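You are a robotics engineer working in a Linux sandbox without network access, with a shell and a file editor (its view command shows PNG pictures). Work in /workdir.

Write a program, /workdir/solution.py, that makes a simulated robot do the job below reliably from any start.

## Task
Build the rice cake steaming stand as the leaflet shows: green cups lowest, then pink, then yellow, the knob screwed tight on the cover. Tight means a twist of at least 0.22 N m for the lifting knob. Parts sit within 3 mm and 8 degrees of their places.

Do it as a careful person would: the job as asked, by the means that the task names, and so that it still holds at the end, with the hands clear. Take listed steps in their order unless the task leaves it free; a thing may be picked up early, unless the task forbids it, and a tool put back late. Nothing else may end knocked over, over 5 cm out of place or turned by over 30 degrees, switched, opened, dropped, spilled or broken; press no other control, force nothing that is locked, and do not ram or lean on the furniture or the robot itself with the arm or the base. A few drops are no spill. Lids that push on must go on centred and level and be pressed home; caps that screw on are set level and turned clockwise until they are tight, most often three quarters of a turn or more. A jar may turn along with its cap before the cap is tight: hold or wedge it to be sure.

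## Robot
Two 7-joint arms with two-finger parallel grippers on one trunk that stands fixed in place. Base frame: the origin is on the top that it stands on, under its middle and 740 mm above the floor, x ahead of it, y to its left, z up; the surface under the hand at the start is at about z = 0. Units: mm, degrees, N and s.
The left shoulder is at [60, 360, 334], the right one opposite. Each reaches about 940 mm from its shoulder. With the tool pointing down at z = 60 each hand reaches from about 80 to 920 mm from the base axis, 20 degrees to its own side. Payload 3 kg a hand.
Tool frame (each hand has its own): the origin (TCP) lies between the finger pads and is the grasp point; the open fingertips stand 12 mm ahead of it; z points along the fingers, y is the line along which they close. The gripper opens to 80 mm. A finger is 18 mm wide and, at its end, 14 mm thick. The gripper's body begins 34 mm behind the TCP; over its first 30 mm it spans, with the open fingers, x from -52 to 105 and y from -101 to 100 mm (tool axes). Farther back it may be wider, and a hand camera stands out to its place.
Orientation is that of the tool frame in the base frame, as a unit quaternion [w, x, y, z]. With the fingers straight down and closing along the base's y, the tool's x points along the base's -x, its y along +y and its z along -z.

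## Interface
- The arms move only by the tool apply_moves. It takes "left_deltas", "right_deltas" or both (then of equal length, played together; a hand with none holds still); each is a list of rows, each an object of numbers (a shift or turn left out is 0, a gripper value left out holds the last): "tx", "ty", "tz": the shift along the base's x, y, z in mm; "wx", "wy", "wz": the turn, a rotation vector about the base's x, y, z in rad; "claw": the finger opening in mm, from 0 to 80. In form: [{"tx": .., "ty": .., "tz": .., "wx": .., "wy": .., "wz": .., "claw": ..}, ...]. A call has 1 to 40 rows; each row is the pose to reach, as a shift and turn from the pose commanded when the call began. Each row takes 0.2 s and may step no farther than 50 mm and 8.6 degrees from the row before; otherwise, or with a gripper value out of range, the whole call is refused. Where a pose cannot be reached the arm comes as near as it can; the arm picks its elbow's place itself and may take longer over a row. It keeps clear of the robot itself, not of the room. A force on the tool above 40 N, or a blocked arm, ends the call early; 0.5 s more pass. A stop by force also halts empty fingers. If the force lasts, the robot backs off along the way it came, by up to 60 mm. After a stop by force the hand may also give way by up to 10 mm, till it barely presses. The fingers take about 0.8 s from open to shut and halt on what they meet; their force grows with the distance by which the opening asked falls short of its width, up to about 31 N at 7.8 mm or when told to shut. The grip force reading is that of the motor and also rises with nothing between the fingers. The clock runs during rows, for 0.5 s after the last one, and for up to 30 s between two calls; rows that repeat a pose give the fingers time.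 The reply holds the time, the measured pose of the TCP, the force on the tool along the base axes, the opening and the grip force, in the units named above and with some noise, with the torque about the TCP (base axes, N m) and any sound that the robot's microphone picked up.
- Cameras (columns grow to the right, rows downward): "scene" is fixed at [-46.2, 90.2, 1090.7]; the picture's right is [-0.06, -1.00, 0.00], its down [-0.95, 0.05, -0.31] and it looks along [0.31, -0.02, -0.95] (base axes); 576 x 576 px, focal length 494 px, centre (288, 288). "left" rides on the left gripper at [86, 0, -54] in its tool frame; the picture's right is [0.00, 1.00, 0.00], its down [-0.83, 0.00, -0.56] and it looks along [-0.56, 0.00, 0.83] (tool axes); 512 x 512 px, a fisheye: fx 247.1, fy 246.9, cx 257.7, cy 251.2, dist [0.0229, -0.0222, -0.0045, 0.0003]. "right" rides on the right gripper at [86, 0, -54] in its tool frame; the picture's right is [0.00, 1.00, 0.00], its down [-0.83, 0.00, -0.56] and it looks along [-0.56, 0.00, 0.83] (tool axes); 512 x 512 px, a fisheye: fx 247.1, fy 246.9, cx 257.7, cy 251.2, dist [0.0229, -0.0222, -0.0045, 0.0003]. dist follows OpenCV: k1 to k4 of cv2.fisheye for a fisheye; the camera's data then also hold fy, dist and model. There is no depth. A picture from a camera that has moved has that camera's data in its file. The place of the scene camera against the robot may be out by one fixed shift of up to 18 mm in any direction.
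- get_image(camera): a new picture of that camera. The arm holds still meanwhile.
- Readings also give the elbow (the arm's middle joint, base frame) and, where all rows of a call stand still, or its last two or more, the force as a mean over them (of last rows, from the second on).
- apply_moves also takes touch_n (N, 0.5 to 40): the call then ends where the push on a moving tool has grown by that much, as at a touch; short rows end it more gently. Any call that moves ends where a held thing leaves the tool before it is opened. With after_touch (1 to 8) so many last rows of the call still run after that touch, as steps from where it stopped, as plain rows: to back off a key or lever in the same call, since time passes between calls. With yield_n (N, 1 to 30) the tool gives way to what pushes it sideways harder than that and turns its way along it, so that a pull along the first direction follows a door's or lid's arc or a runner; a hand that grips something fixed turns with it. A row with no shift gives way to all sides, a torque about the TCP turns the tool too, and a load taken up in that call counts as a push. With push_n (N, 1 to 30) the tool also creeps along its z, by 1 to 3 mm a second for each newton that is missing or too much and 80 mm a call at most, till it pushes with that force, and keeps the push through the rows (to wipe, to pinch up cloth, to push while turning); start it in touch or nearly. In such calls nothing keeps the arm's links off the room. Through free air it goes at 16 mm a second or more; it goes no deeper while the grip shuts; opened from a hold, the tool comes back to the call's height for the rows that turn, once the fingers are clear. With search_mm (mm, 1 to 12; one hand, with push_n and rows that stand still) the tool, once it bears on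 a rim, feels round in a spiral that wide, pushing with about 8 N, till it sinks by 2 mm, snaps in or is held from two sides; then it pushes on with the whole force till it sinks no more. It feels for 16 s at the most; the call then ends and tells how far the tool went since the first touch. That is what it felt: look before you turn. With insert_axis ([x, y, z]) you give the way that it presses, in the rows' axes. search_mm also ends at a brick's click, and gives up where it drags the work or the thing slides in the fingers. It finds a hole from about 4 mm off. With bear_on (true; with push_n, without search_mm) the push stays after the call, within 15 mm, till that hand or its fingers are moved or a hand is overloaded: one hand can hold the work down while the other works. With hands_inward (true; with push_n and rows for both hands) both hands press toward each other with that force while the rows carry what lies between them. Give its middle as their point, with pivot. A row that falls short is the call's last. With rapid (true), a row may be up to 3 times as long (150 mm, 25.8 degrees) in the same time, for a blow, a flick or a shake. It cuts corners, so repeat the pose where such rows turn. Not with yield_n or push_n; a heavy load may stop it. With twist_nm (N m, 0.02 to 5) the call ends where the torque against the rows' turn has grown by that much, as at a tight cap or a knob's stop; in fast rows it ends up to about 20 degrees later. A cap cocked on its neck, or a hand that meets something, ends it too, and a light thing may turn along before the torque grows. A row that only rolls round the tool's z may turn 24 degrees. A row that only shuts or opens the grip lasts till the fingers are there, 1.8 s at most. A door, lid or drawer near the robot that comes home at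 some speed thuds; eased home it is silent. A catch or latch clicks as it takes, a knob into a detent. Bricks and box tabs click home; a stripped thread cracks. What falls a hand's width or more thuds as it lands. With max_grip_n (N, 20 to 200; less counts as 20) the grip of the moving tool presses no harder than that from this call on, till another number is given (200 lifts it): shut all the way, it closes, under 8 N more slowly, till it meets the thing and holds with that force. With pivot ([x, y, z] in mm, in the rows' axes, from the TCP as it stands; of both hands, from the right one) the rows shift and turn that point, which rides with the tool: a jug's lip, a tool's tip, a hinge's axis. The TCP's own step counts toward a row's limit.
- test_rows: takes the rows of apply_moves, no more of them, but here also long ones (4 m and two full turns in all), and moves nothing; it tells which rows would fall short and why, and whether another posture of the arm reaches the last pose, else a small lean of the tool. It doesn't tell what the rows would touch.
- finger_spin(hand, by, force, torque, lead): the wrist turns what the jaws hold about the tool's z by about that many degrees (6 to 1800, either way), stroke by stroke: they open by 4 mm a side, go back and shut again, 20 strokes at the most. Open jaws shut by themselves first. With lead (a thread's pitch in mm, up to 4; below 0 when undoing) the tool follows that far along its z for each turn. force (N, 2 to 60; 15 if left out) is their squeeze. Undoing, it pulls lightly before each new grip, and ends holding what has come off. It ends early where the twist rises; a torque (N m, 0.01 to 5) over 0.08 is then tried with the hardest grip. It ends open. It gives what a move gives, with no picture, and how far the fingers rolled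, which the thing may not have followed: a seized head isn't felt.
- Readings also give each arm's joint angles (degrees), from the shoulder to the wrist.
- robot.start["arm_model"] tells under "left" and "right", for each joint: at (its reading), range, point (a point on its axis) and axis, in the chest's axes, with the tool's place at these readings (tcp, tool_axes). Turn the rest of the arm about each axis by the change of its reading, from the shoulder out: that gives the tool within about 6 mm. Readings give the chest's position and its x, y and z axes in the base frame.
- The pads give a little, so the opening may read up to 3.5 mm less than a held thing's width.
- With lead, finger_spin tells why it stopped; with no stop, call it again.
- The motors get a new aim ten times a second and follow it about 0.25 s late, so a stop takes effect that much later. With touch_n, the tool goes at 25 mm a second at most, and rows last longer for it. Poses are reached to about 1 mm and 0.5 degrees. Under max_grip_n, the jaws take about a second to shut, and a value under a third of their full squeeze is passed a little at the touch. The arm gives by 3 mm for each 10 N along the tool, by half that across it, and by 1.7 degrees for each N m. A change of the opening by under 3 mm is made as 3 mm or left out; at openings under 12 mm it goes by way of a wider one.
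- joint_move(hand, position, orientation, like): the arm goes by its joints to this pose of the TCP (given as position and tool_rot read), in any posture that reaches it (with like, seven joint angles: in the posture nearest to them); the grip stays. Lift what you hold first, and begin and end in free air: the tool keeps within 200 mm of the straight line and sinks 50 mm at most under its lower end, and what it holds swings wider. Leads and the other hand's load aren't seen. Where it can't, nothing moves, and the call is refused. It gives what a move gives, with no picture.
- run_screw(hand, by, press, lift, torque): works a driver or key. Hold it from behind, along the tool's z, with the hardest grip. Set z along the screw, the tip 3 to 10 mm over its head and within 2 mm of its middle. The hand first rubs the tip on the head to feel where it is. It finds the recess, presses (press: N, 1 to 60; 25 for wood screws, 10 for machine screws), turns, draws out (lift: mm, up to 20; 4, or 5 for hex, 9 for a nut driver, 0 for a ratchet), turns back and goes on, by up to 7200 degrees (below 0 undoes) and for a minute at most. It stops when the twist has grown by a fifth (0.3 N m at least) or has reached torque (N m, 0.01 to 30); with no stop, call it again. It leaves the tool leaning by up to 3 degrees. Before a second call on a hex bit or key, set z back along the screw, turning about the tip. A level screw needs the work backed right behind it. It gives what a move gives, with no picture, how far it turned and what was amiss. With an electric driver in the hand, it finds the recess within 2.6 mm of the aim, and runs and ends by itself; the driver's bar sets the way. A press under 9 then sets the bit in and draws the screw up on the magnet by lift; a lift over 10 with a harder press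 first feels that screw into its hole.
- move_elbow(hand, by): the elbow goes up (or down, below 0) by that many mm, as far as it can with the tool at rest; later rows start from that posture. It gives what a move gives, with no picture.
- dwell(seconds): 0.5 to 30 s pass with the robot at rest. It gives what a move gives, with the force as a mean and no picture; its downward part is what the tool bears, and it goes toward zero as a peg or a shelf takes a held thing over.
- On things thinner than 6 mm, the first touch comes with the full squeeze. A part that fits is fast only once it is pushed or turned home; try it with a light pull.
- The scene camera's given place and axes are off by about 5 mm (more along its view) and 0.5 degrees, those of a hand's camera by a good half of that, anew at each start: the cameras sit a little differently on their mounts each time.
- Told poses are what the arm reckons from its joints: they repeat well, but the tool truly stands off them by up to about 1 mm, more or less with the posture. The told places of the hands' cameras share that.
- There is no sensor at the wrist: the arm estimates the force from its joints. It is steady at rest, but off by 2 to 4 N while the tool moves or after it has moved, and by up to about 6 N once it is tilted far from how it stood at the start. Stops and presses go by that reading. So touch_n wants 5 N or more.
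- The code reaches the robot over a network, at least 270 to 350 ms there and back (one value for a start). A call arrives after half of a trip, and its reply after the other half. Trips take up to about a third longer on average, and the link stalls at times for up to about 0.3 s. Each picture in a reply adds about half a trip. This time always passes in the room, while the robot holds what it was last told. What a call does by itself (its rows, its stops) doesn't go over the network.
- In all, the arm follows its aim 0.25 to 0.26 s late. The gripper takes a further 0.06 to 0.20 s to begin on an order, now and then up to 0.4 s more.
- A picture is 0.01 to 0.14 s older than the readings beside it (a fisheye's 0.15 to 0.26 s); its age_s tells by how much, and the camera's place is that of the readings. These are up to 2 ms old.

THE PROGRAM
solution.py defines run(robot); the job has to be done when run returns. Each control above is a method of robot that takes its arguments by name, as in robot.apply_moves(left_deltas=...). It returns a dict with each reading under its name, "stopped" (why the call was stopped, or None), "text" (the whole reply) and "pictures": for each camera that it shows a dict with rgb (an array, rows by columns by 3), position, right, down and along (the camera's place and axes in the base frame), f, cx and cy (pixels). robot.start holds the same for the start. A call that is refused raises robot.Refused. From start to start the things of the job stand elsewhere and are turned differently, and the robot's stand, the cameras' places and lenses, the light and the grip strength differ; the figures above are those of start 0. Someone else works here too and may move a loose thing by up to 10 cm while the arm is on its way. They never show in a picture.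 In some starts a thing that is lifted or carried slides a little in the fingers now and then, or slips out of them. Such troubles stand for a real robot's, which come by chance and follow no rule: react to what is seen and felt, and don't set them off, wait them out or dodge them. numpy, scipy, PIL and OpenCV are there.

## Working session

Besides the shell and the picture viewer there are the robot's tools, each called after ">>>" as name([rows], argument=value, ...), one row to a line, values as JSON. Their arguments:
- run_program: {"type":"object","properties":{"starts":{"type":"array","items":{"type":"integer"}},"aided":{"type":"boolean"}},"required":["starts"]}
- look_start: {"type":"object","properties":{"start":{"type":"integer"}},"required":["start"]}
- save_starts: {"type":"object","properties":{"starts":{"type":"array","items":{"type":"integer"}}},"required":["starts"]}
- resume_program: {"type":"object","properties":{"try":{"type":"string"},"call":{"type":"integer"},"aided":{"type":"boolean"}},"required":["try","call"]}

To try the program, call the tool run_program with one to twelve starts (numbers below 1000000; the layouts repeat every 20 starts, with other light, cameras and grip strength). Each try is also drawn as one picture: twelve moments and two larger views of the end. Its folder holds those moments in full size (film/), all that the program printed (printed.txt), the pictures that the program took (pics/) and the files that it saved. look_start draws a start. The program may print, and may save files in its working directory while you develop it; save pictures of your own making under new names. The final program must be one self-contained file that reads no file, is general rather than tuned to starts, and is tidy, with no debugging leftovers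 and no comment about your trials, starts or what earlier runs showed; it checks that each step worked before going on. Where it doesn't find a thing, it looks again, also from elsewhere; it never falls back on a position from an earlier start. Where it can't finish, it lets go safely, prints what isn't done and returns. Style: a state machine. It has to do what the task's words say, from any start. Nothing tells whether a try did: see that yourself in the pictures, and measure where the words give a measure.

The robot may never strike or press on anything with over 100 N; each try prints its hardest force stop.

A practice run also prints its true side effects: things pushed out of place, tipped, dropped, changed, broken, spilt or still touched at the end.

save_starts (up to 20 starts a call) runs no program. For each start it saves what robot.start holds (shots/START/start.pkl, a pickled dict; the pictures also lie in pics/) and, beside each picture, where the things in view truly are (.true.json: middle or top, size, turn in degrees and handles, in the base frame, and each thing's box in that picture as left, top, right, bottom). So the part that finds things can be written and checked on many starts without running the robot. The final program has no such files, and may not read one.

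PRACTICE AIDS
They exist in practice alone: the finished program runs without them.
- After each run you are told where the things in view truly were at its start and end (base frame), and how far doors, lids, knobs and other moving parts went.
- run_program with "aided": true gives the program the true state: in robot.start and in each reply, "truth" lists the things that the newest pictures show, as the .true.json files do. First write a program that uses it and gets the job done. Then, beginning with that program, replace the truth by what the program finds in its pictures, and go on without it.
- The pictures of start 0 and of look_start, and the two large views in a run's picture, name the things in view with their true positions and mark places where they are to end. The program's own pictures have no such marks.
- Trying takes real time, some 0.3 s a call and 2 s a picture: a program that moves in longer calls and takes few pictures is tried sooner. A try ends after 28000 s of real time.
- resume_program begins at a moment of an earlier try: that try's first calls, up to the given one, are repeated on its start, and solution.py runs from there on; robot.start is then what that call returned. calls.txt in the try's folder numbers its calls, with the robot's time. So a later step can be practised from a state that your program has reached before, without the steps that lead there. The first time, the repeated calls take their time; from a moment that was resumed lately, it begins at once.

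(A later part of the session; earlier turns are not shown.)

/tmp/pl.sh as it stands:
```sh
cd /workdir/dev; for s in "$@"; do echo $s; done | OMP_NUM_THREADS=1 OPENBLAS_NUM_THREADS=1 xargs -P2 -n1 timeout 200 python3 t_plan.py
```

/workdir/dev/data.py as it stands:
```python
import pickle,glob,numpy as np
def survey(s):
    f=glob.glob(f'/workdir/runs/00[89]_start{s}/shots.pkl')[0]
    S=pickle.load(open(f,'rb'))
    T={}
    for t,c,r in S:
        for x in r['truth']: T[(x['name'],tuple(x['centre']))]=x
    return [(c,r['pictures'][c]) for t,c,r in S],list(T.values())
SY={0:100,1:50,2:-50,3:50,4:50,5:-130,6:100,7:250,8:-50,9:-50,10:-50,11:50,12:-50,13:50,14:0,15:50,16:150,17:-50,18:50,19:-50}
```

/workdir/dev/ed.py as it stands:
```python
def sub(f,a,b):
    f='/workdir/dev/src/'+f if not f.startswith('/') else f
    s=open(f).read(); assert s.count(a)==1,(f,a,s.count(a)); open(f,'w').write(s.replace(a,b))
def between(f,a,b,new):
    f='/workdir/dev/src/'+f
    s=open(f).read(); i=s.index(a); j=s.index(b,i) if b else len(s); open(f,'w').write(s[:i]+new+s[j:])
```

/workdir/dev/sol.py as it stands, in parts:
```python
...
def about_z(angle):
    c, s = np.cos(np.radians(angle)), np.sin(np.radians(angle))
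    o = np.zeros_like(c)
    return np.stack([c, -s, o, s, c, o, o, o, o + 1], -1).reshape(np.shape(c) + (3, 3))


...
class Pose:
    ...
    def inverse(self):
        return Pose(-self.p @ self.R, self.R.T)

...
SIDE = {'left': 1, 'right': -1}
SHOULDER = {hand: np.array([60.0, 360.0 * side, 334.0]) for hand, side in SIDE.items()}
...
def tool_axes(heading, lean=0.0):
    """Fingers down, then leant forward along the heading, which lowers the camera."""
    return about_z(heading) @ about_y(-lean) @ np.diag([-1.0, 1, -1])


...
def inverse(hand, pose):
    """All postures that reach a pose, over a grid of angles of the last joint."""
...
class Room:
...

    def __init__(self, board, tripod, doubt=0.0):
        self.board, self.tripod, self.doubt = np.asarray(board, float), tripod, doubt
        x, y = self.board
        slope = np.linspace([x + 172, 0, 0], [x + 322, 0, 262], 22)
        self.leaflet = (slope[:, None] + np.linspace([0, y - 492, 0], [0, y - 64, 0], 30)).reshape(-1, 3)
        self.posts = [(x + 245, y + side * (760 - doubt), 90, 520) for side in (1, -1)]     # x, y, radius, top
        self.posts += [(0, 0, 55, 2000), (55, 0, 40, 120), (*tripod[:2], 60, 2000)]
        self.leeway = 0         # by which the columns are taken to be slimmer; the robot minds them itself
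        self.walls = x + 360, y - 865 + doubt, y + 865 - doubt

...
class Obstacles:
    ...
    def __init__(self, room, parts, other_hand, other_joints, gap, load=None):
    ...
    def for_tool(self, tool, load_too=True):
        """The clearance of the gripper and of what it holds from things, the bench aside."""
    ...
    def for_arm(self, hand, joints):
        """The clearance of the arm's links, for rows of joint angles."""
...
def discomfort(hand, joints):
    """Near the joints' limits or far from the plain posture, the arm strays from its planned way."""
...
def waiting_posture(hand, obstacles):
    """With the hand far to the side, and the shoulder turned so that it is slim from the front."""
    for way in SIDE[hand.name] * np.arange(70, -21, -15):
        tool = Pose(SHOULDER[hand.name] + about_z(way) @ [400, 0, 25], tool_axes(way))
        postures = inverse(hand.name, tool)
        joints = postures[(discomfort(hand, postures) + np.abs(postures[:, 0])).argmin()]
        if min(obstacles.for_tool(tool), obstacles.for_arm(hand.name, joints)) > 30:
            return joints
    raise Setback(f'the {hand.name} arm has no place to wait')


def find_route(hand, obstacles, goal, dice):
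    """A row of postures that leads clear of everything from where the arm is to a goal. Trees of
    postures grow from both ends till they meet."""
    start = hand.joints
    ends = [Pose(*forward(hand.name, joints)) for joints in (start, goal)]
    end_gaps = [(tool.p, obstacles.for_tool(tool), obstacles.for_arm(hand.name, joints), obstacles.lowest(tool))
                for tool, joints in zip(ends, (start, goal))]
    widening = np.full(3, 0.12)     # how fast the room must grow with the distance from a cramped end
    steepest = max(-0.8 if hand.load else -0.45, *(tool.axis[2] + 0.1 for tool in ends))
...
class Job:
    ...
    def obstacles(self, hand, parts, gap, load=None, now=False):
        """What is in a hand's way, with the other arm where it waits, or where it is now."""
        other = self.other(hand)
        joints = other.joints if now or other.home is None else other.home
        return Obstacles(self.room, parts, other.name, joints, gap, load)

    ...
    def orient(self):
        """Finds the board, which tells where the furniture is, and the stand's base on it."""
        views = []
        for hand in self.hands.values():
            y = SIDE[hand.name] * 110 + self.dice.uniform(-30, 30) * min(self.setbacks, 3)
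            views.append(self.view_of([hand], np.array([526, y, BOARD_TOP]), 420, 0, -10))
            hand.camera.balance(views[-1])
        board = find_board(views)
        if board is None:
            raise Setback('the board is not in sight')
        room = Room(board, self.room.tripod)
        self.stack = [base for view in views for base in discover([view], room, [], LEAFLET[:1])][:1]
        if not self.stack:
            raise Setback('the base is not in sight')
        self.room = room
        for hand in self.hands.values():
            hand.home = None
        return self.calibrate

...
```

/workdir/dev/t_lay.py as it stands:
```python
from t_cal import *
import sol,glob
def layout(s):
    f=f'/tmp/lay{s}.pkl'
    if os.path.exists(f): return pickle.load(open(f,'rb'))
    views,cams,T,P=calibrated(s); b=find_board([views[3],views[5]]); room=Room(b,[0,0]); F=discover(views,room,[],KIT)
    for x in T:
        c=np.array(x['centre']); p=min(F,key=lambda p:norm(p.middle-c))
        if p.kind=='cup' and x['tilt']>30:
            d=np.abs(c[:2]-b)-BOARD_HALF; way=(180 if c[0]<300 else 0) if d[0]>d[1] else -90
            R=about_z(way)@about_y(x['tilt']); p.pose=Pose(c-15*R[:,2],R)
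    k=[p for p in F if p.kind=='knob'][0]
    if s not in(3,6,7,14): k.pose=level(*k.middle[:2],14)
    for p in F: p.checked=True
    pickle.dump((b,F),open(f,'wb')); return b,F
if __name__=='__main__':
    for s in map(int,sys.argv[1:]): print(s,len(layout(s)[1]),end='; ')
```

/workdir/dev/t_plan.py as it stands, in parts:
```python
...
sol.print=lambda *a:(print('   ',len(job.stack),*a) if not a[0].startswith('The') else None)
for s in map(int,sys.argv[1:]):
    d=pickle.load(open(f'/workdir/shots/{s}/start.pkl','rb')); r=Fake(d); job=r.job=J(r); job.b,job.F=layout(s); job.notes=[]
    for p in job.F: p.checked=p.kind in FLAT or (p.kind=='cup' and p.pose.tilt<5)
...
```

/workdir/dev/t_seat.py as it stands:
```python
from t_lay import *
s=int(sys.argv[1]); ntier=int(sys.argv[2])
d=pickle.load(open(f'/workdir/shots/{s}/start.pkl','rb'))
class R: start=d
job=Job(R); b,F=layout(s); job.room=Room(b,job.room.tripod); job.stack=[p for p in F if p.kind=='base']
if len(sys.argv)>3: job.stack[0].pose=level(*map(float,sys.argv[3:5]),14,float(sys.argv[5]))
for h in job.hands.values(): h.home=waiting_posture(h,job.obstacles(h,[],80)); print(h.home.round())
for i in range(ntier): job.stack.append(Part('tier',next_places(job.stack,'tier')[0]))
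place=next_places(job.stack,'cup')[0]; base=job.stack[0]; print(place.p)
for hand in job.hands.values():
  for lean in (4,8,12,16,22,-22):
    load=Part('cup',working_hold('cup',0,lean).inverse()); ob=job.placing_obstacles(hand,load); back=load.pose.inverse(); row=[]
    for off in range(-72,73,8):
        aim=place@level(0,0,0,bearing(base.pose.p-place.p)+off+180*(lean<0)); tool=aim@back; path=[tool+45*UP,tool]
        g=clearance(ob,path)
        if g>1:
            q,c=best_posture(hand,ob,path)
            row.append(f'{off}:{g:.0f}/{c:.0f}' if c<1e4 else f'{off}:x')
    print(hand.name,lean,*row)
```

```bash
cd /workdir/dev; cat > /tmp/e.py <<'E'
from ed import *
sub('src/30_room.py','''    def __init__(self, board, tripod, doubt=0.0):
        self.board, self.tripod, self.doubt = np.asarray(board, float), tripod, doubt
''','''    def __init__(self, board, camera, doubt=0.0):
        self.board, self.camera, self.doubt = np.asarray(board, float), camera, doubt
''')
sub('src/30_room.py','''        self.posts += [(0, 0, 55, 2000), (55, 0, 40, 120), (*tripod[:2], 60, 2000)]
''','''        self.posts += [(0, 0, 55, 2000), (55, 0, 40, 120)]
        if abs(camera[1]) > 500:        # beside the robot, the scene camera has a stand of its own
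            self.posts.append((*camera[:2], 60, 2000))
''')
sub('src/60_job.py','self.room.tripod','self.room.camera')
between('src/50_hand.py','    for way in SIDE[hand.name] * np.arange(70','def find_route','''    choices = []
    for way in SIDE[hand.name] * np.arange(70, -21, -15):
        tool = Pose(SHOULDER[hand.name] + about_z(way) @ [400, 0, 25], tool_axes(way))
        postures = inverse(hand.name, tool)
        joints = postures[(discomfort(hand, postures) + np.abs(postures[:, 0])).argmin()]
        choices.append((min(obstacles.for_tool(tool), obstacles.for_arm(hand.name, joints), 30), joints))
    return max(choices, key=lambda choice: choice[0])[1]


''')
E
cat ed.py; PYTHONPATH=. python3 /tmp/e.py; sed -n '/^def waiting_posture/,/^def find_route/p' src/50_hand.py; grep -n tripod *.py src/* | grep -v '^sol.py' | head; cat build.py
```

```text
def sub(f,a,b):
    f='/workdir/dev/src/'+f if not f.startswith('/') else f
    s=open(f).read(); assert s.count(a)==1,(f,a,s.count(a)); open(f,'w').write(s.replace(a,b))
def between(f,a,b,new):
    f='/workdir/dev/src/'+f
    s=open(f).read(); i=s.index(a); j=s.index(b,i) if b else len(s); open(f,'w').write(s[:i]+new+s[j:])
def waiting_posture(hand, obstacles):
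    """With the hand far to the side, and the shoulder turned so that it is slim from the front."""
    for way in SIDE[hand.name] * np.arange(70, -21, -15):
        tool = Pose(SHOULDER[hand.name] + about_z(way) @ [400, 0, 25], tool_axes(way))
        postures = inverse(hand.name, tool)
        joints = postures[(discomfort(hand, postures) + np.abs(postures[:, 0])).argmin()]
        if min(obstacles.for_tool(tool), obstacles.for_arm(hand.name, joints)) > 30:
            return joints
    raise Setback(f'the {hand.name} arm has no place to wait')


def find_route(hand, obstacles, goal, dice):
harness.py:74:        class _R: start=dict(readings,pictures={'scene':{'position':job.room.tripod}})
t_plan.py:26:        s.room=Room(s.b,s.room.tripod); s.stack=[p for p in s.F if p.kind=='base']
t_seat.py:5:job=Job(R); b,F=layout(s); job.room=Room(b,job.room.tripod); job.stack=[p for p in F if p.kind=='base']
src/30_room.py:10:    def __init__(self, board, tripod, doubt=0.0):
src/30_room.py:11:        self.board, self.tripod, self.doubt = np.asarray(board, float), tripod, doubt
src/30_room.py:16:        self.posts += [(0, 0, 55, 2000), (55, 0, 40, 120), (*tripod[:2], 60, 2000)]
src/60_job.py:247:        room = Room(board, self.room.tripod)
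import glob,sys
src=''.join(open(f).read() for f in sorted(glob.glob('/workdir/dev/src/*.py')))
open('/workdir/dev/sol.py','w').write(src.rstrip()+'\n')
extra=''.join(open(f).read() for f in sys.argv[2:])
if len(sys.argv)>1: open('/workdir/solution.py','w').write(src.rstrip()+'\n'+extra)Traceback (most recent call last):
  File "/tmp/e.py", line 2, in <module>
    sub('src/30_room.py','''    def __init__(self, board, tripod, doubt=0.0):
    ~~~^^^^^^^^^^^^^^^^^^^^^^^^^^^^^^^^^^^^^^^^^^^^^^^^^^^^^^^^^^^^^^^^^^^^^^
            self.board, self.tripod, self.doubt = np.asarray(board, float), tripod, doubt
            ^^^^^^^^^^^^^^^^^^^^^^^^^^^^^^^^^^^^^^^^^^^^^^^^^^^^^^^^^^^^^^^^^^^^^^^^^^^^^
    ''','''    def __init__(self, board, camera, doubt=0.0):
    ^^^^^^^^^^^^^^^^^^^^^^^^^^^^^^^^^^^^^^^^^^^^^^^^^^^^^^^^
            self.board, self.camera, self.doubt = np.asarray(board, float), camera, doubt
            ^^^^^^^^^^^^^^^^^^^^^^^^^^^^^^^^^^^^^^^^^^^^^^^^^^^^^^^^^^^^^^^^^^^^^^^^^^^^^
    ''')
    ^^^^
  File "/workdir/dev/ed.py", line 3, in sub
    s=open(f).read(); assert s.count(a)==1,(f,a,s.count(a)); open(f,'w').write(s.replace(a,b))
      ~~~~^^^
FileNotFoundError: [Errno 2] No such file or directory: '/workdir/dev/src/src/30_room.py'
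```

```bash
cd /workdir/dev; sed -i "s#'src/#'#g" /tmp/e.py; grep -c "self.camera" src/30_room.py; PYTHONPATH=. python3 /tmp/e.py; sed -i 's/room\.tripod/room.camera/' harness.py t_plan.py t_seat.py; sed -n '/^def waiting_posture/,/^def find_route/p' src/50_hand.py; sed -n 8,22p src/30_room.py; grep -n tripod *.py src/* | grep -v '^sol.py' | head
```

```text
0
def waiting_posture(hand, obstacles):
    """With the hand far to the side, and the shoulder turned so that it is slim from the front."""
    choices = []
    for way in SIDE[hand.name] * np.arange(70, -21, -15):
        tool = Pose(SHOULDER[hand.name] + about_z(way) @ [400, 0, 25], tool_axes(way))
        postures = inverse(hand.name, tool)
        joints = postures[(discomfort(hand, postures) + np.abs(postures[:, 0])).argmin()]
        choices.append((min(obstacles.for_tool(tool), obstacles.for_arm(hand.name, joints), 30), joints))
    return max(choices, key=lambda choice: choice[0])[1]


def find_route(hand, obstacles, goal, dice):
    """The furniture, placed by the wooden board, and the distance that an arm keeps from it."""

    def __init__(self, board, camera, doubt=0.0):
        self.board, self.camera, self.doubt = np.asarray(board, float), camera, doubt
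        x, y = self.board
        slope = np.linspace([x + 172, 0, 0], [x + 322, 0, 262], 22)
        self.leaflet = (slope[:, None] + np.linspace([0, y - 492, 0], [0, y - 64, 0], 30)).reshape(-1, 3)
        self.posts = [(x + 245, y + side * (760 - doubt), 90, 520) for side in (1, -1)]     # x, y, radius, top
        self.posts += [(0, 0, 55, 2000), (55, 0, 40, 120)]
        if abs(camera[1]) > 500:        # beside the robot, the scene camera has a stand of its own
            self.posts.append((*camera[:2], 60, 2000))
        self.leeway = 0         # by which the columns are taken to be slimmer; the robot minds them itself
        self.walls = x + 360, y - 865 + doubt, y + 865 - doubt

    def floor(self, points, margin=0.0):
```

```bash
cd /workdir/dev; python3 build.py; sed -i 's/job.b,job.F=layout(s)/job.b,job.F=layout(s%20)/' t_plan.py; grep -q QUICK t_plan.py || sed -i "s/^for s in map(int,sys.argv\[1:\]):/if os.environ.get('QUICK'): J.choose=lambda s:None\nfor s in map(int,sys.argv[1:]):/" t_plan.py; time QUICK=1 bash /tmp/pl.sh 31 39 $(seq 1000 1057) 2>&1 | cut -c1-150
```

```text
31 1 1s calls 31 trav 1256 slack 14 twist 50
39 1 1s calls 30 trav 1189 slack 20 twist 51
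1001 1 1s calls 31 trav 1249 slack 14 twist 50
1000 1 1s calls 36 trav 1377 slack 11 twist 53
1002 1 1s calls 30 trav 1175 slack 26 twist 51
1003 1 1s calls 31 trav 1266 slack 14 twist 50
1004 1 1s calls 31 trav 1237 slack 14 twist 50
1005 1 1s calls 31 trav 1305 slack 14 twist 58
1006 1 1s calls 36 trav 1368 slack 11 twist 53
1007 1 1s calls 32 trav 1314 slack 12 twist 50
1008 1 1s calls 30 trav 1214 slack 25 twist 51
1009 1 1s calls 30 trav 1204 slack 24 twist 51
1010 1 1s calls 31 trav 1210 slack 18 twist 51
1011 1 1s calls 31 trav 1235 slack 14 twist 50
1012 1 1s calls 30 trav 1166 slack 25 twist 51
1013 1 1s calls 31 trav 1267 slack 14 twist 50
1014 1 1s calls 31 trav 1223 slack 19 twist 50
1015 1 1s calls 30 trav 1260 slack 14 twist 50
1016 1 1s calls 33 trav 1318 slack 15 twist 64
1017 1 1s calls 31 trav 1226 slack 18 twist 51
1018 1 1s calls 31 trav 1249 slack 14 twist 50
1019 1 1s calls 30 trav 1191 slack 25 twist 51
1020 1 1s calls 35 trav 1342 slack 11 twist 53
1021 1 1s calls 31 trav 1258 slack 14 twist 50
1022 1 1s calls 30 trav 1206 slack 26 twist 51
1023 1 1s calls 30 trav 1218 slack 14 twist 50
1024 1 1s calls 31 trav 1256 slack 14 twist 50
1025 1 1s calls 30 trav 1245 slack 14 twist 50
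1026 1 1s calls 36 trav 1352 slack 11 twist 53
1027 1 1s calls 32 trav 1303 slack 12 twist 50
1028 1 1s calls 30 trav 1210 slack 25 twist 51
1030 1 1s calls 30 trav 1206 slack 25 twist 51
1029 1 1s calls 30 trav 1177 slack 20 twist 51
1032 1 1s calls 30 trav 1196 slack 25 twist 51
1031 1 1s calls 31 trav 1276 slack 14 twist 50
1033 1 1s calls 31 trav 1260 slack 14 twist 50
1034 1 1s calls 32 trav 1248 slack 19 twist 50
1035 1 1s calls 31 trav 1267 slack 14 twist 50
1036 1 1s calls 33 trav 1304 slack 15 twist 64
1037 1 1s calls 30 trav 1160 slack 24 twist 51
1038 1 1s calls 31 trav 1263 slack 14 twist 50
1039 1 1s calls 30 trav 1193 slack 25 twist 51
1040 1 1s calls 36 trav 1361 slack 11 twist 53
1041 1 1s calls 31 trav 1246 slack 14 twist 50
1042 1 1s calls 30 trav 1193 slack 26 twist 51
1043 1 1s calls 31 trav 1257 slack 14 twist 50
1044 1 1s calls 31 trav 1258 slack 14 twist 50
1045 1 1s calls 30 trav 1230 slack 14 twist 50
1046 1 1s calls 36 trav 1352 slack 11 twist 53
1047 1 1s calls 32 trav 1317 slack 12 twist 50
1048 1 1s calls 30 trav 1198 slack 25 twist 51
1049 1 1s calls 30 trav 1182 slack 25 twist 51
1050 1 1s calls 30 trav 1193 slack 24 twist 51
1051 1 1s calls 30 trav 1232 slack 14 twist 50
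1052 1 1s calls 30 trav 1190 slack 25 twist 51
1053 1 1s calls 31 trav 1271 slack 14 twist 50
1054 1 1s calls 32 trav 1247 slack 19 twist 50
1055 1 1s calls 31 trav 1259 slack 14 twist 50
1056 1 1s calls 33 trav 1300 slack 15 twist 64
1057 1 1s calls 30 trav 1184 slack 25 twist 51
real	0m36.210s
user	1m4.461s
sys	0m2.757s
```

```bash
cd /workdir/dev; cat lg sb; for s in 30 32 33 34 35 36 37 38; do echo "== $s"; grep -v "is in place" ../runs/033_start$s/printed.txt | cut -c1-140; done; grep -i -c thud ../runs/033_start3*/log.txt
```

```text
#!/bin/bash
# lg run from to
sed -E 's/np.float64\(([^)]*)\)/\1/g; s/, /,/g' /workdir/runs/$1/log.txt | sed -n "${2:-1},${3:-\$}p" | cut -c1-${W:-210}
#!/bin/bash
# sb run pattern before [max]
./lg $1 | grep -m${4:-1} -B$3 "setback.*$2" | sed -E "s/stopped in row ([0-9]+) \(\w+ hand\): the force on the tool changed.*/STOP\1/; s/'//g; s/ T -?[0-9.]+//" | cut -c1-${W:-190}; echo
== 30
Setback: the part does not sit in its place.
calls 531 clock 1028.2 real 2065 cpu 71 step 18
== 32
Setback: something slipped out of the left hand.
Setback: something slipped out of the left hand.
Setback: the tier did not go over the rod.
Setback: something slipped out of the right hand.
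calls 647 clock 1278.8 real 2344 cpu 113 step 18
== 33
Setback: something slipped out of the right hand.
Setback: the part does not sit in its place.
Setback: the pink cup is not where it was.
Setback: the pink cup is not where it was.
calls 610 clock 1179.4 real 2126 cpu 108 step 18
== 34
Setback: the knob did not catch the thread.
Setback: the knob did not catch the thread.
calls 788 clock 1601.9 real 2720 cpu 115 step 18
== 35
Setback: the left hand fell short.
calls 567 clock 1055.7 real 2032 cpu 72 step 18
== 36
Setback: the pink cup is not where it was.
Setback: the part does not sit in its place.
calls 572 clock 1065.6 real 2017 cpu 86 step 18
== 37
Setback: something slipped out of the right hand.
Setback: something slipped out of the right hand.
Setback: something slipped out of the left hand.
calls 542 clock 1045.5 real 1950 cpu 78 step 18
== 38
Setback: something slipped out of the right hand.
Setback: something slipped out of the right hand.
Setback: the left arm finds no clear way.
Setback: the left arm finds no clear way.
Setback: the left arm finds no clear way.
Setback: the left arm finds no clear way.
calls 558 clock 1155.2 real 2140 cpu 157 step 18
../runs/033_start30/log.txt:0
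../runs/033_start31/log.txt:0
../runs/033_start32/log.txt:2
../runs/033_start33/log.txt:2
../runs/033_start34/log.txt:0
../runs/033_start35/log.txt:0
../runs/033_start36/log.txt:1
../runs/033_start37/log.txt:1
../runs/033_start38/log.txt:1
../runs/033_start39/log.txt:0
```

```bash
cd /workdir/dev; for s in 32 33 36 37 38; do echo "== $s"; ./lg 033_start$s | grep -i -B2 thud | cut -c1-200; done; echo; ./lg 033_start38 | grep -n -i "setback"; ./sb 033_start38 "no clear way" 14
```

```text
== 32
63 117s apply r {'tx': 0.17,'tz': -52.3} -> [305.5,-50.3,165.5] [28,-9,25,157,7,32,-22] g 21.3 F [0.3,0.2,0.3] T 0.27
--- release @63 step 1
64 119s apply r {'claw': 44.0} -> [305.5,-50.3,165.6] [28,-9,25,157,7,32,-22] g 44.3 F [0.3,0.2,1.5] T 0.27 heard: thud
--
76 144s apply l {'tx': 0.38,'ty': -0.88,'tz': 60.8} -> [454.3,-290.0,101.4] [49,47,10,91,-25,22,27] g 43.5 F [1.5,0.6,-0.3] T 0.11
--- carry @76 step 2
77 146s joint l [52,52,10,68,-22,43,31] -> [492.2,-336.0,171.7] [53,52,9,69,-21,43,30] g 30.0 F [1.2,0.8,0.4] T -0.05 heard: thud stopped (left hand): the held thing left the tool; the commanded pose 
== 33
61 110s apply r {'tx': -0.07,'ty': -0.21,'tz': -51.8} -> [304.7,49.3,165.7] [38,4,21,141,-3,35,-8] g 21.5 F [1.0,-0.2,-1.0] T 0.24
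--- release @61 step 1
62 112s apply r {'claw': 44.0} -> [304.7,49.3,165.8] [38,4,21,141,-3,35,-8] g 44.4 F [0.6,-0.2,0.3] T 0.27 heard: thud
--
73 132s apply r {'tx': -0.67,'ty': 0.04,'tz': 60.5,'wz': -0.01} -> [340.4,-86.0,102.0] [22,11,20,143,3,48,-168] g 42.3 F [0.5,1.1,-1.7] T 0.06
--- carry @73 step 2
74 134s joint r [23,-14,13,119,4,80,-164] -> [418.8,-60.0,284.9] [24,-4,15,129,3,67,-166] g 27.8 F [-0.9,0.9,-0.8] T 0.15 heard: thud stopped (right hand): the held thing left the tool; the commanded 
== 36
62 113s apply l {'tx': -0.21,'ty': -0.05,'tz': -53.4} -> [305.4,149.4,165.1] [2,-21,41,162,26,45,8] g 21.8 F [-0.2,-0.8,1.0] T 0.01
--- release @62 step 1
63 115s apply l {'claw': 44.0} -> [305.3,149.3,165.2] [2,-21,41,162,26,46,8] g 43.5 F [-0.3,-1.2,2.4] T 0.06 heard: thud
== 37
279 517s joint r [30,24,47,106,-12,52,-53] -> [241.2,257.2,268.8] [29,24,47,106,-12,52,-53] g 21.5 F [0.6,1.2,-1.9] T 0.07
280 519s joint r [31,30,38,113,-5,29,-46] -> [302.8,257.7,188.6] [30,30,38,113,-5,29,-46] g 21.5 F [1.2,1.2,-0.6] T 0.38
281 520s joint r [31,35,29,120,2,6,-39] -> [340.5,241.8,150.7] [29,33,35,116,-4,18,-41] g 0.0 F [0.6,1.0,0.3] T 0.28 heard: thud stopped (right hand): the held thing left the tool; the commanded pose 
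== 38
83 161s apply r {'tx': 0.12,'ty': 0.25,'tz': -51.7} -> [306.3,51.2,165.0] [29,5,30,141,-4,34,4] g 21.2 F [-0.2,0.7,0.6] T 0.01
--- release @83 step 1
84 162s apply r {'claw': 44.0} -> [306.2,51.2,165.2] [29,5,30,141,-4,34,4] g 44.3 F [-0.3,0.7,1.8] T 0.0 heard: thud

68:!!! setback something slipped out of the right hand
287:!!! setback something slipped out of the right hand
595:!!! setback the left arm finds no clear way
601:!!! setback the left arm finds no clear way
607:!!! setback the left arm finds no clear way
614:!!! setback the left arm finds no clear way
386 744s joint l [24,-18,9,135,-54,27,-13] -> [529.9,66.3,447.3] [23,-18,10,136,-54,27,-13] g 56.5 F [-0.2,0.9,-0.6]
387 746s joint l [14,-23,30,145,-77,13,-70] -> [411.3,-23.1,379.7] [15,-23,30,145,-77,13,-71] g 56.5 F [1.1,-1.2,-0.6]
388 749s joint l [4,-28,52,154,-101,0,-127] -> [279.5,-21.0,249.0] [4,-27,51,154,-100,0,-128] g 56.5 F [0.8,-0.9,1.0]
389 751s joint l [-7,-32,73,164,-124,-14,-184] -> [177.8,105.8,125.4] [-6,-32,73,163,-127,-14,-181] g 56.5 F [-0.7,-2.5,0.1]
390 752s joint l [-12,-14,75,163,-129,2,-196] -> [189.4,88.8,101.3] [-13,-14,76,163,-130,1,-195] g 56.5 F [0.9,-0.7,-0.1]
391 look left
    mark[approach] 0.79 yellow cup [187.7,89.4,-0.0] t0.0 y0.3
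    cpu 7.5
    yellow cup [187.7,89.4,-0.0] t0.0 y0.3
--- grasp @391 step 15
392 757s apply l {tx: -1.66,ty: 0.65,tz: -73.83} -> [187.6,89.4,27.6] [-70,-19,141,156,-150,12,-165] g 56.5 F [-1.1,-0.3,-0.5]
393 759s apply l {claw: 0.0} -> [187.5,89.6,27.8] [-70,-19,141,156,-150,12,-165] g 41.8 F [-1.1,-0.5,-0.6]
394 760s apply l {tx: 1.66,ty: -0.92,tz: 73.7} -> [189.6,88.4,101.6] [-13,-14,76,163,-129,1,-196] g 41.8 F [0.5,-1.4,-0.1]
--- carry @394 step 15
!!! setback the left arm finds no clear way
```

```bash
cd /workdir/dev; cat harness.py; cat lk.py tv.py
```

```text
# ======== dev harness ========
import pickle as _pk, time as _time, os as _os, glob as _glob, traceback as _tb
def _desc(p): return f'{p.name} {np.round(p.pose.p,1).tolist()} t{p.pose.tilt:.1f} y{wrap(p.pose.yaw,90):.1f}'
def _log(*a,**k):
    with open('log.txt','a') as f: _print(*a,file=f,**k)
class _Robot:
    def __init__(s,r): s.r=r; s.n=0; s.start=r.start; s.Refused=r.Refused; s.job=None; s.state=''
    def __getattr__(s,k):
        f=getattr(s.r,k)
        def g(**a):
            s.n+=1
            try: rep=f(**a)
            except s.r.Refused as e:
                _log(s.n,k,'REFUSED',e,{x:np.round(v,1).tolist() if isinstance(v,list) and not isinstance(v[0],dict) else '' for x,v in a.items()}); s.n-=1; raise
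            if k=='get_image':
                _log(s.n,'look',a['camera'])
                with open('looks.pkl','ab') as o: _pk.dump((s.n,s.state,a['camera'],_pk.dumps(s.job),rep.get('truth')),o)
            elif 'clock' in rep:
                h=a.get('hand') or ('left' if 'left_deltas' in a else 'right' if 'right_deltas' in a else s.job.hand.name)
                ex=[l[:150] for l in rep['text'].split('\n') if l.strip() and not l.startswith(('clock','left_','right_','chest','left joints','right joints','truth'))]
                last={x:round(v,2) for x,v in a[h+'_deltas'][-1].items() if abs(v)>.005 or x=='claw'} if h+'_deltas' in a else (np.round(a['like']).astype(int).tolist() if 'like' in a else a)
                _log(s.n,f"{rep['clock']:.0f}s",k[:5],h[0],last,'->',list(rep[h+'_position']),np.round(rep[h+'_joint angles']).astype(int).tolist(),'g',rep[h+'_finger_gap'],'F',list(rep[h+'_wrist_force']),'T',rep[h+'_wrist_torque'][2],*ex)
            return rep
        return g
Hand.__getstate__=lambda s:{k:({x:y for x,y in v.items() if x not in('pictures','arm_model','truth')} if k=='readings' else v) for k,v in s.__dict__.items() if k!='robot'}
_mark=mark
def _wrap(name):
    f=getattr(Job,name)
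    def g(self):
        r=self.hands['left'].robot; r.state=name
        _log(f'--- {name} @{r.n} step {len(self.stack)}')
        with open('states.pkl','ab') as o: _pk.dump((r.n,name,self.hands['left'].readings['clock'],_pk.dumps(self)),o)
        t=_time.process_time()
        try: return f(self)
        except Setback as e:
            _log('!!! setback',e); raise
        finally:
            dt=_time.process_time()-t
            if dt>1.5: _log(f'    cpu {dt:.1f}')
            if name=='calibrate': _log('   ',*[f'{np.round(h.camera.mount.p,1)} {np.round(turn_of(h.camera.mount.R),2)}' for h in self.hands.values()],_desc(self.stack[0]) if self.stack else '')
            if name=='survey': _log('   ',*map(_desc,self.parts),sep=' | ')
            if name in('inspect','approach'): _log('   ',_desc(self.part))
            if name=='carry' and self.hand.load: _log('    load',_desc(self.hand.load),'rod',_desc(self.stack[0]),'top',_desc([p for p in self.stack if p.kind in FLAT][-1]))
            if name=='release': _log('   ',_desc(self.stack[-1]))
    g.__name__=name; setattr(Job,name,g)
for _n in 'clear orient calibrate survey choose inspect approach grasp carry seat thread release audit put_aside screw straddle tighten review finish recover give_up'.split():
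    if hasattr(Job,_n): _wrap(_n)
def _stream(f):
    with open(f,'rb') as o:
        while True:
            try: yield _pk.load(o)
            except EOFError: return
_print=print
def print(*a,**k):
    if k or not str(a[0]).startswith('The '): _print(*a,**k)
def _mark_logged(part,views,others):
    import sys
    m=_mark(part,views,others); c=sys._getframe(1).f_code.co_name
    if c not in('rated','sight_load','sight_stand'): _log(f'    mark[{c}] {m:.2f} {_desc(part)}')
    return m
mark=_mark_logged
def run(robot):
    import sys,types
    mod=types.ModuleType('sol'); mod.__dict__.update(globals()); sys.modules['sol']=mod
    for c in (Job,Hand,Camera,Pose,Part,Room,Reach,Plan): c.__module__='sol'
    r=_Robot(robot); t0=_time.time()
    if robot.start['clock']>0:
        src,name=open('/workdir/dev/resume.txt').read().split()[:2]
        n,_,_,blob=min((x for x in _stream(f'/workdir/runs/{src}/states.pkl') if x[1]==name),key=lambda x:abs(x[2]-robot.start['clock']))
        job=_pk.loads(blob); readings=dict(job.hands['left'].readings); readings.update(robot.start); r.n=n
        for h in job.hands.values(): h.robot=r; h.readings=readings; h.__dict__.setdefault('trail',[h.joints])
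        state=getattr(job,name); job.room.__dict__.setdefault('leeway',0)
        class _R: start=dict(readings,pictures={'scene':{'position':job.room.camera}})
        for k,v in Job(_R).__dict__.items(): job.__dict__.setdefault(k,v)
    else:
        job=Job(r); state=job.clear
    r.job=job
    try: job.run(state)
    except Exception: _print(_tb.format_exc()[-1500:])
    _print(f'calls {r.n} clock {job.hand.readings["clock"]} real {_time.time()-t0:.0f} cpu {_time.process_time():.0f} step {len(job.stack)}')
from tv import *
import sol,glob,sys,os
def stream(f):
    with open(f,'rb') as o:
        while True:
            try: yield pickle.load(o)
            except EOFError: return
def rundir(r): return glob.glob(f'/workdir/runs/{r}')[0]
def looks(run):
    d=rundir(run); pics=sorted(f[:-4] for f in glob.glob(d+'/pics/*.png') if '/000_' not in f); out=[]
    S=list(stream(d+'/looks.pkl'))
    for (n,state,cam,blob,truth),f in zip(S,pics[-len(S):]):
        job=pickle.loads(blob); h=job.hands[cam]; assert f.endswith(cam)
        v=View(js(f),h.camera,h.tool,h.gap); v.n,v.state,v.hand,v.job,v.truth,v.h=n,state,cam,job,truth,h; out.append(v)
    return out
def states(run): return [(n,name,clock,pickle.loads(b)) for n,name,clock,b in stream(rundir(run)+'/states.pkl')]
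from sol import *
import pickle,json
from PIL import Image
from cam import hcat
from data import survey,SY
_u,_,_v=np.linalg.svd(np.array([[0,-.83,-.56],[1,0,0],[0,-.56,.83]])); RC=_u@_v
def mkview(pic,camera,gap=80):
    v=View(pic,camera,None,gap); R=v.told.R@RC.T; v.tool=Pose(v.told.p-R@CAMERA_AT,R); return v
def js(f):
    d=json.load(open(f+'.json')); d['rgb']=np.array(Image.open(f+'.png').convert('RGB')); return d
def shots(run): return [r['pictures'][c] for t,c,r in pickle.load(open(f'/workdir/runs/{run}/shots.pkl','rb'))]
def draw(view,parts,others=(),size=500,crop=True,tint=None,gamma=1):
    U=[trace(view,p,others) for p in parts]
    u=np.concatenate([t[2] for t in U]+[np.zeros((0,2))]); e=np.concatenate([t[4] for t in U]+[np.zeros(0,bool)])
    if crop and len(u): lo=u.min(0)-10; sz=(u.max(0)-u.min(0)).max()+20
    else: lo=np.zeros(2); sz=512
    sc=size/sz
    src=(255*(view.rgb/255)**gamma).astype(np.uint8) if tint is None else np.repeat((view.tint(tint)*255).astype(np.uint8)[...,None],3,2)
    im=cv2.warpAffine(src,np.array([[sc,0,-lo[0]*sc],[0,sc,-lo[1]*sc]]),(size,size),flags=cv2.INTER_CUBIC)
    for a,b in zip(u,e): cv2.circle(im,tuple(np.round((a-lo)*sc).astype(int)),1,(255,0,255) if b else (0,120,255),-1)
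    return Image.fromarray(im)
def desc(p): return f'{p.name} {np.round(p.pose.p,1)} tilt {p.pose.tilt:.1f} yaw {wrap(p.pose.yaw,90):.1f}'
```

```bash
cd /workdir/dev; W=200 ./lg 033_start38 572 640 | sed -E "s/'//g; s/ T -?[0-9.]+//"
```

```text
--- choose @379 step 15
    cpu 4.4
--- approach @379 step 15
380 721s joint r [58,-14,4,156,-35,21,65] -> [271.1,35.7,234.5] [56,-14,6,156,-34,21,65] g 56.2 F [0.2,1.9,0.4]
381 724s joint r [0,-41,-47,140,-30,73,26] -> [289.5,-687.5,358.9] [1,-42,-47,140,-31,74,26] g 56.2 F [0.7,2.5,-0.2]
382 726s apply l {claw: 56.0} -> [197.0,735.6,358.1] [-13,-43,-48,140,-32,74,27] g 56.5 F [0.4,0.0,-0.2]
383 736s joint l [16,-26,-41,128,-19,64,64] -> [471.9,608.4,414.9] [16,-26,-41,128,-19,64,64] g 56.5 F [0.1,-0.1,0.1]
384 738s joint l [45,-9,-33,116,-7,55,101] -> [625.6,269.7,440.6] [41,-9,-30,116,-6,55,100] g 56.5 F [0.2,-1.5,0.9]
385 742s joint l [34,-14,-12,126,-30,41,44] -> [599.7,179.9,452.7] [33,-14,-11,126,-30,41,44] g 56.5 F [0.4,-1.5,-0.5]
386 744s joint l [24,-18,9,135,-54,27,-13] -> [529.9,66.3,447.3] [23,-18,10,136,-54,27,-13] g 56.5 F [-0.2,0.9,-0.6]
387 746s joint l [14,-23,30,145,-77,13,-70] -> [411.3,-23.1,379.7] [15,-23,30,145,-77,13,-71] g 56.5 F [1.1,-1.2,-0.6]
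388 749s joint l [4,-28,52,154,-101,0,-127] -> [279.5,-21.0,249.0] [4,-27,51,154,-100,0,-128] g 56.5 F [0.8,-0.9,1.0]
389 751s joint l [-7,-32,73,164,-124,-14,-184] -> [177.8,105.8,125.4] [-6,-32,73,163,-127,-14,-181] g 56.5 F [-0.7,-2.5,0.1]
390 752s joint l [-12,-14,75,163,-129,2,-196] -> [189.4,88.8,101.3] [-13,-14,76,163,-130,1,-195] g 56.5 F [0.9,-0.7,-0.1]
391 look left
    mark[approach] 0.79 yellow cup [187.7,89.4,-0.0] t0.0 y0.3
    cpu 7.5
    yellow cup [187.7,89.4,-0.0] t0.0 y0.3
--- grasp @391 step 15
392 757s apply l {tx: -1.66,ty: 0.65,tz: -73.83} -> [187.6,89.4,27.6] [-70,-19,141,156,-150,12,-165] g 56.5 F [-1.1,-0.3,-0.5]
393 759s apply l {claw: 0.0} -> [187.5,89.6,27.8] [-70,-19,141,156,-150,12,-165] g 41.8 F [-1.1,-0.5,-0.6]
394 760s apply l {tx: 1.66,ty: -0.92,tz: 73.7} -> [189.6,88.4,101.6] [-13,-14,76,163,-129,1,-196] g 41.8 F [0.5,-1.4,-0.1]
--- carry @394 step 15
!!! setback the left arm finds no clear way
    cpu 14.8
    load yellow cup [11.9,0.0,25.2] t154.1 y29.9 rod base [305.1,48.9,14.0] t0.0 y-2.3 top tier [305.3,49.9,124.5] t0.3 y-2.0
--- recover @394 step 15
395 776s apply l {tz: 0.32} -> [189.4,88.3,101.5] [-14,-15,77,162,-130,1,-194] g 41.8 F [0.4,-0.5,0.3]
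--- carry @395 step 15
!!! setback the left arm finds no clear way
    cpu 15.6
    load yellow cup [11.9,0.0,25.2] t154.1 y29.9 rod base [305.1,48.9,14.0] t0.0 y-2.3 top tier [305.3,49.9,124.5] t0.3 y-2.0
--- recover @395 step 15
396 793s apply l {tz: 0.43} -> [189.4,88.6,102.2] [-14,-16,78,162,-131,0,-192] g 41.8 F [0.2,-0.8,0.3]
--- carry @396 step 15
!!! setback the left arm finds no clear way
    cpu 15.7
    load yellow cup [11.9,0.0,25.2] t154.1 y29.9 rod base [305.1,48.9,14.0] t0.0 y-2.3 top tier [305.3,49.9,124.5] t0.3 y-2.0
--- recover @396 step 15
--- carry @396 step 15
    load yellow cup [11.9,0.0,25.2] t154.1 y29.9 rod base [305.1,48.9,14.0] t0.0 y-2.3 top tier [305.3,49.9,124.5] t0.3 y-2.0
--- put_aside @396 step 15
!!! setback the left arm finds no clear way
    cpu 15.2
--- recover @396 step 15
--- carry @396 step 15
    load yellow cup [11.9,0.0,25.2] t154.1 y29.9 rod base [305.1,48.9,14.0] t0.0 y-2.3 top tier [305.3,49.9,124.5] t0.3 y-2.0
--- put_aside @396 step 15
397 824s joint l [-2,-25,62,162,-132,-17,-197] -> [178.1,101.4,144.4] [-2,-23,63,160,-138,-16,-190] g 41.8 F [0.7,-0.8,-0.4]
398 827s joint l [3,-12,56,153,-101,0,-177] -> [231.3,-40.0,192.5] [3,-12,56,153,-99,0,-179] g 41.8 F [-1.0,-0.1,-1.7]
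399 joint_move REFUSED it found no way there; nothing moved {hand: ,position: [310.3,-91.9,211.7],like: [8.8,0.7,49.6,143.5,-69.3,16.9,-157.1],orientation: [0.1,-0.6,0.7,-0.3]}
399 834s apply l {tx: 79.0,ty: -51.9,tz: 19.19,wx: -0.34,wy: 0.3,wz: 0.91} -> [310.4,-91.6,211.4] [3,1,56,144,-70,17,-156] g 41.8 F [-0.4,-1.5,0.0]
400 836s joint l [18,11,38,133,-38,27,-145] -> [377.4,-108.3,201.9] [16,12,39,132,-38,27,-145] g 41.8 F [-0.3,-1.2,0.5]
401 838s joint l [26,22,27,122,-7,36,-132] -> [407.2,-112.7,153.7] [26,22,27,122,-7,36,-132] g 41.8 F [0.8,-0.1,0.6]
402 839s joint l [35,33,15,111,24,46,-120] -> [410.7,-132.5,101.6] [35,33,15,110,25,46,-121] g 41.8 F [0.7,1.0,0.3]
403 look left
404 843s apply l {tz: -58.49} -> [410.6,-132.7,43.0] [35,40,15,109,25,41,-122] g 41.8 F [1.6,0.0,-0.3]
405 844s apply l {claw: 56.0} -> [410.6,-132.7,42.9] [35,40,15,109,25,41,-122] g 55.8 F [1.5,0.0,0.1]
406 846s apply l {tx: -0.32,ty: -0.14,tz: 58.97} -> [409.7,-132.9,101.9] [34,33,16,110,24,46,-120] g 55.8 F [0.5,0.7,0.1]
    cpu 3.7
--- survey @406 step 15
407 848s joint l [16,11,16,123,21,55,-70] -> [490.6,40.1,216.4] [16,10,15,124,21,55,-70] g 55.8 F [-0.6,0.0,0.4]
408 850s joint l [-2,-11,16,136,18,64,-20] -> [481.2,221.1,292.6] [0,-11,13,136,17,64,-20] g 55.8 F [0.3,-0.4,0.3]
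409 852s joint l [-21,-33,15,149,15,73,29] -> [400.4,364.0,329.2] [-20,-33,14,149,14,73,29] g 55.8 F [1.0,0.3,0.1]
410 look left
411 854s joint l [-5,-32,30,145,26,69,55] -> [383.8,157.5,329.6] [-4,-31,29,145,25,69,56] g 55.8 F [1.6,0.7,1.0]
412 look left
413 857s joint l [-7,-38,-10,143,-4,72,42] -> [404.0,477.6,411.0] [-8,-38,-10,143,-4,72,42] g 55.8 F [0.7,-1.0,-0.1]
414 860s joint l [-10,-45,-50,140,-34,75,29] -> [196.9,736.5,359.2] [-13,-43,-48,140,-32,74,27] g 55.8 F [1.8,-1.6,-0.6]
```

```bash
cd /workdir/dev; cat src/55_grasps.py
```

```text
# ---------------------------------------------------------------- holds and places

HOLD_HEIGHT = {'cup': 27.5, 'tier': 40.0, 'cover': 18.0, 'knob': 21.0}     # of the TCP on a part
HOLD_WIDTH = {'cup': 43.0, 'tier': 21.6, 'cover': 21.6, 'knob': 32.2}
OPENING = {'cup': 56.0, 'tier': 44.0, 'cover': 44.0, 'knob': 48.0}
LEANS = {                       # sets of leans of the tool with their costs; it leans away from the rod
    'cup': [{22: 0, 26: 25, 30: 50}, {12: 30}, {5: 45}], 'knob': [{0: 0}],
    **dict.fromkeys(PLATES, [{0: 0}, {-10: 50}, {10: 50}])}
SLANT = {'tier': 14, 'cover': 14, 'knob': 6}     # how far askew in the fingers they may go on
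RESTING_TILTS = {0: 14, 54: 14, 90: 22, 180: 30}     # each with the error from which a part settles there
CUP_DROP = 10.0                 # a cup is let go with its toe just in the seat, and centres itself
PALM = 32.0                     # how far behind the TCP the rod's tip may come


def over(tool, part):
    """The pose straight above a tool's, in which the part that it holds clears the others."""
    return tool + max(45, HEADROOM + 6 - part.underside()) * UP


def working_hold(kind, heading, lean, rise=0):
    return Pose((HOLD_HEIGHT[kind] + rise) * UP, tool_axes(heading, lean))


def working_holds(part, leans):
    """Holds in which a part can go onto the stand, at some leans of the tool with their costs.
    The thread takes the knob only if it is quite straight, as it is when taken standing."""
    if part.kind == 'knob' and part.pose.tilt > 15:
        return
    rises = (0, 3) if part.kind == 'cup' and part.underside() < 7 else (0,)
    for lean, rise, heading in itertools.product(leans, rises, range(0, 360, 10)):
        hold = working_hold(part.kind, heading, lean, rise)
        tool = part.pose @ hold
        if tool.axis[2] < -0.55 and abs(tool.R[2, 1]) < 0.25:
            yield Reach([over(tool, part), tool], leans[lean] + 10 * rise + 150 * abs(tool.R[2, 1]), hold)


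def settling(load):
    """The leans of the tool at which a load can be set down, each with the tilt at which it will
    come to rest and a cost."""
    leans = np.arange(-50, 33, 2.0)
    tilts = np.degrees(np.arccos(np.clip((tool_axes(0, leans) @ load.pose.axis)[:, 2], -1, 1)))
    for goal, leeway in RESTING_TILTS.items():
        miss = np.abs(tilts - goal)
        if miss.min() < leeway and (goal == 0 or load.kind not in PLATES):
            yield leans[miss.argmin()], goal, 2 * goal + 4 * miss.min() + 0.5 * abs(leans[miss.argmin()])


def shifting_holds(part):
    """Any holds with the fingers closing about level, to put a part down better."""
    askew = 15 < part.pose.tilt < 165
    headings = bearing(part.pose.axis) + np.array([0, 180]) if askew else range(0, 360, 20)
    leans = range(-20, 21, 10) if part.kind in PLATES else range(-50, 33, 4 if askew else 8)
    height = HOLD_HEIGHT[part.kind] if part.kind in PLATES else np.mean(SOLIDS[part.kind][1][1:])
    for heading, lean, rise in itertools.product(headings, leans, (0,) if part.kind in PLATES else (3, 9)):
        hold = part.pose.inverse() @ Pose(part.pose.place(height * UP) + rise * UP, tool_axes(heading, lean))
        costs = [cost + 400 * (tilt > max(0, part.pose.tilt - 20))
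                 for _, tilt, cost in settling(replace(part, pose=hold.inverse()))]
        for roll in (0, -9, 9, -18, 18)[:5 if askew else 1] if costs else ():
            aim = level(0, 0, 0, roll) @ hold
            tool = part.pose @ aim
            yield Reach([over(tool, part), tool], min(costs) + 0.5 * abs(lean) + 6 * rise + 8 * abs(roll), aim)


def free_places(load, room, parts):
    """Places on the bench where a load can be put down and is easy to take up again."""
    spots = np.mgrid[270:490:35, -630:631:35].reshape(2, -1).T + [0, room.board[1]]
    floors, margin = room.floor(spots), WIDTH[load.kind] + 25
    gaps = np.min([norm(spots - x.middle[:2]) - WIDTH[x.kind] for x in parts], axis=0) - WIDTH[load.kind]
    free = (room.floor(spots, margin) == room.floor(spots, -margin)) & (gaps > 20)
    costs = np.maximum(0, 90 - gaps) + 0.2 * np.abs(spots[:, 0] - 420) + 2 * (BOARD_TOP - floors)
    costs += sum(np.maximum(0, np.abs(norm(spots - shoulder[:2]) - 560) - 150) for shoulder in SHOULDER.values())
    few = [index for index in np.argsort(costs) if free[index]][:14]
    for index, (lean, _, cost), heading in itertools.product(few, settling(load), range(0, 360, 30)):
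        part = replace(load, pose=Pose(np.zeros(3), tool_axes(heading, lean)) @ load.pose)
        part.pose += np.r_[spots[index] - part.middle[:2], floors[index] - part.underside()]
        tool = part.pose @ load.pose.inverse()
        yield Reach([over(tool, part), tool], cost + costs[index], part.pose)


def next_places(stack, kind):
    """Where the next part of a kind can go on the stand; of the seats, the most cramped comes first."""
    base = stack[0]
    plates = [part for part in stack if part.kind in PLATES]
    if kind == 'cup':
        seats = [level(*plates[-1].pose.place(seat + (PLATE - CUP_FOOT) * UP)) for seat in SEATS]
        seats.sort(key=lambda seat: min(norm(seat.p - shoulder) for shoulder in SHOULDER.values()))
        return [seat for seat in seats if all(norm(part.pose.p - seat.p) > 15 for part in stack)]
    height = COLLAR + sum(HEIGHT[plate.kind] for plate in plates) + (kind == 'knob') * THREAD / 2
    return [level(*base.pose.place(height * UP), base.pose.yaw)]


def placings(load, stack):
    """Reaches that take a load to its place on the stand."""
    base, back = stack[0], load.pose.inverse()
    tip = base.pose.p[2] + HEIGHT['base']
    fingers = back.place(corners(FINGER))[..., 2].min()
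    if fingers < CUP_FOOT - 5 if load.kind == 'cup' else load.pose.tilt < 180 - SLANT[load.kind]:
        return
    for rank, place in enumerate(next_places(stack, load.kind)):
        ahead = bearing(-(place @ back).R[:, 0])
        if load.kind == 'cup':
            inward = bearing(base.pose.p - place.p)
            turns = {inward + off - ahead: 1.5 * min(abs(off), 80) + 1000 * rank for off in range(-176, 180, 8)}
        else:
            turns = dict.fromkeys(range(0, 360, 90 if load.kind in PLATES else 30), 0)
        for angle, cost in turns.items():
            aim = place @ level(0, 0, 0, angle)
            tool = aim @ back
            if load.kind == 'cup':
                path = [tool + 45 * UP, tool + CUP_DROP * UP]
            else:
                above = tool + (tip + 16 - aim.p[2]) * UP
                camera_over_rod = above + -91 * unit(tool.R[:, 0] * [1, 1, 0])
                path = [camera_over_rod, above, tool + max(0, tip - PALM - tool.p[2]) * UP]
            yield Reach(path, cost, aim)
```

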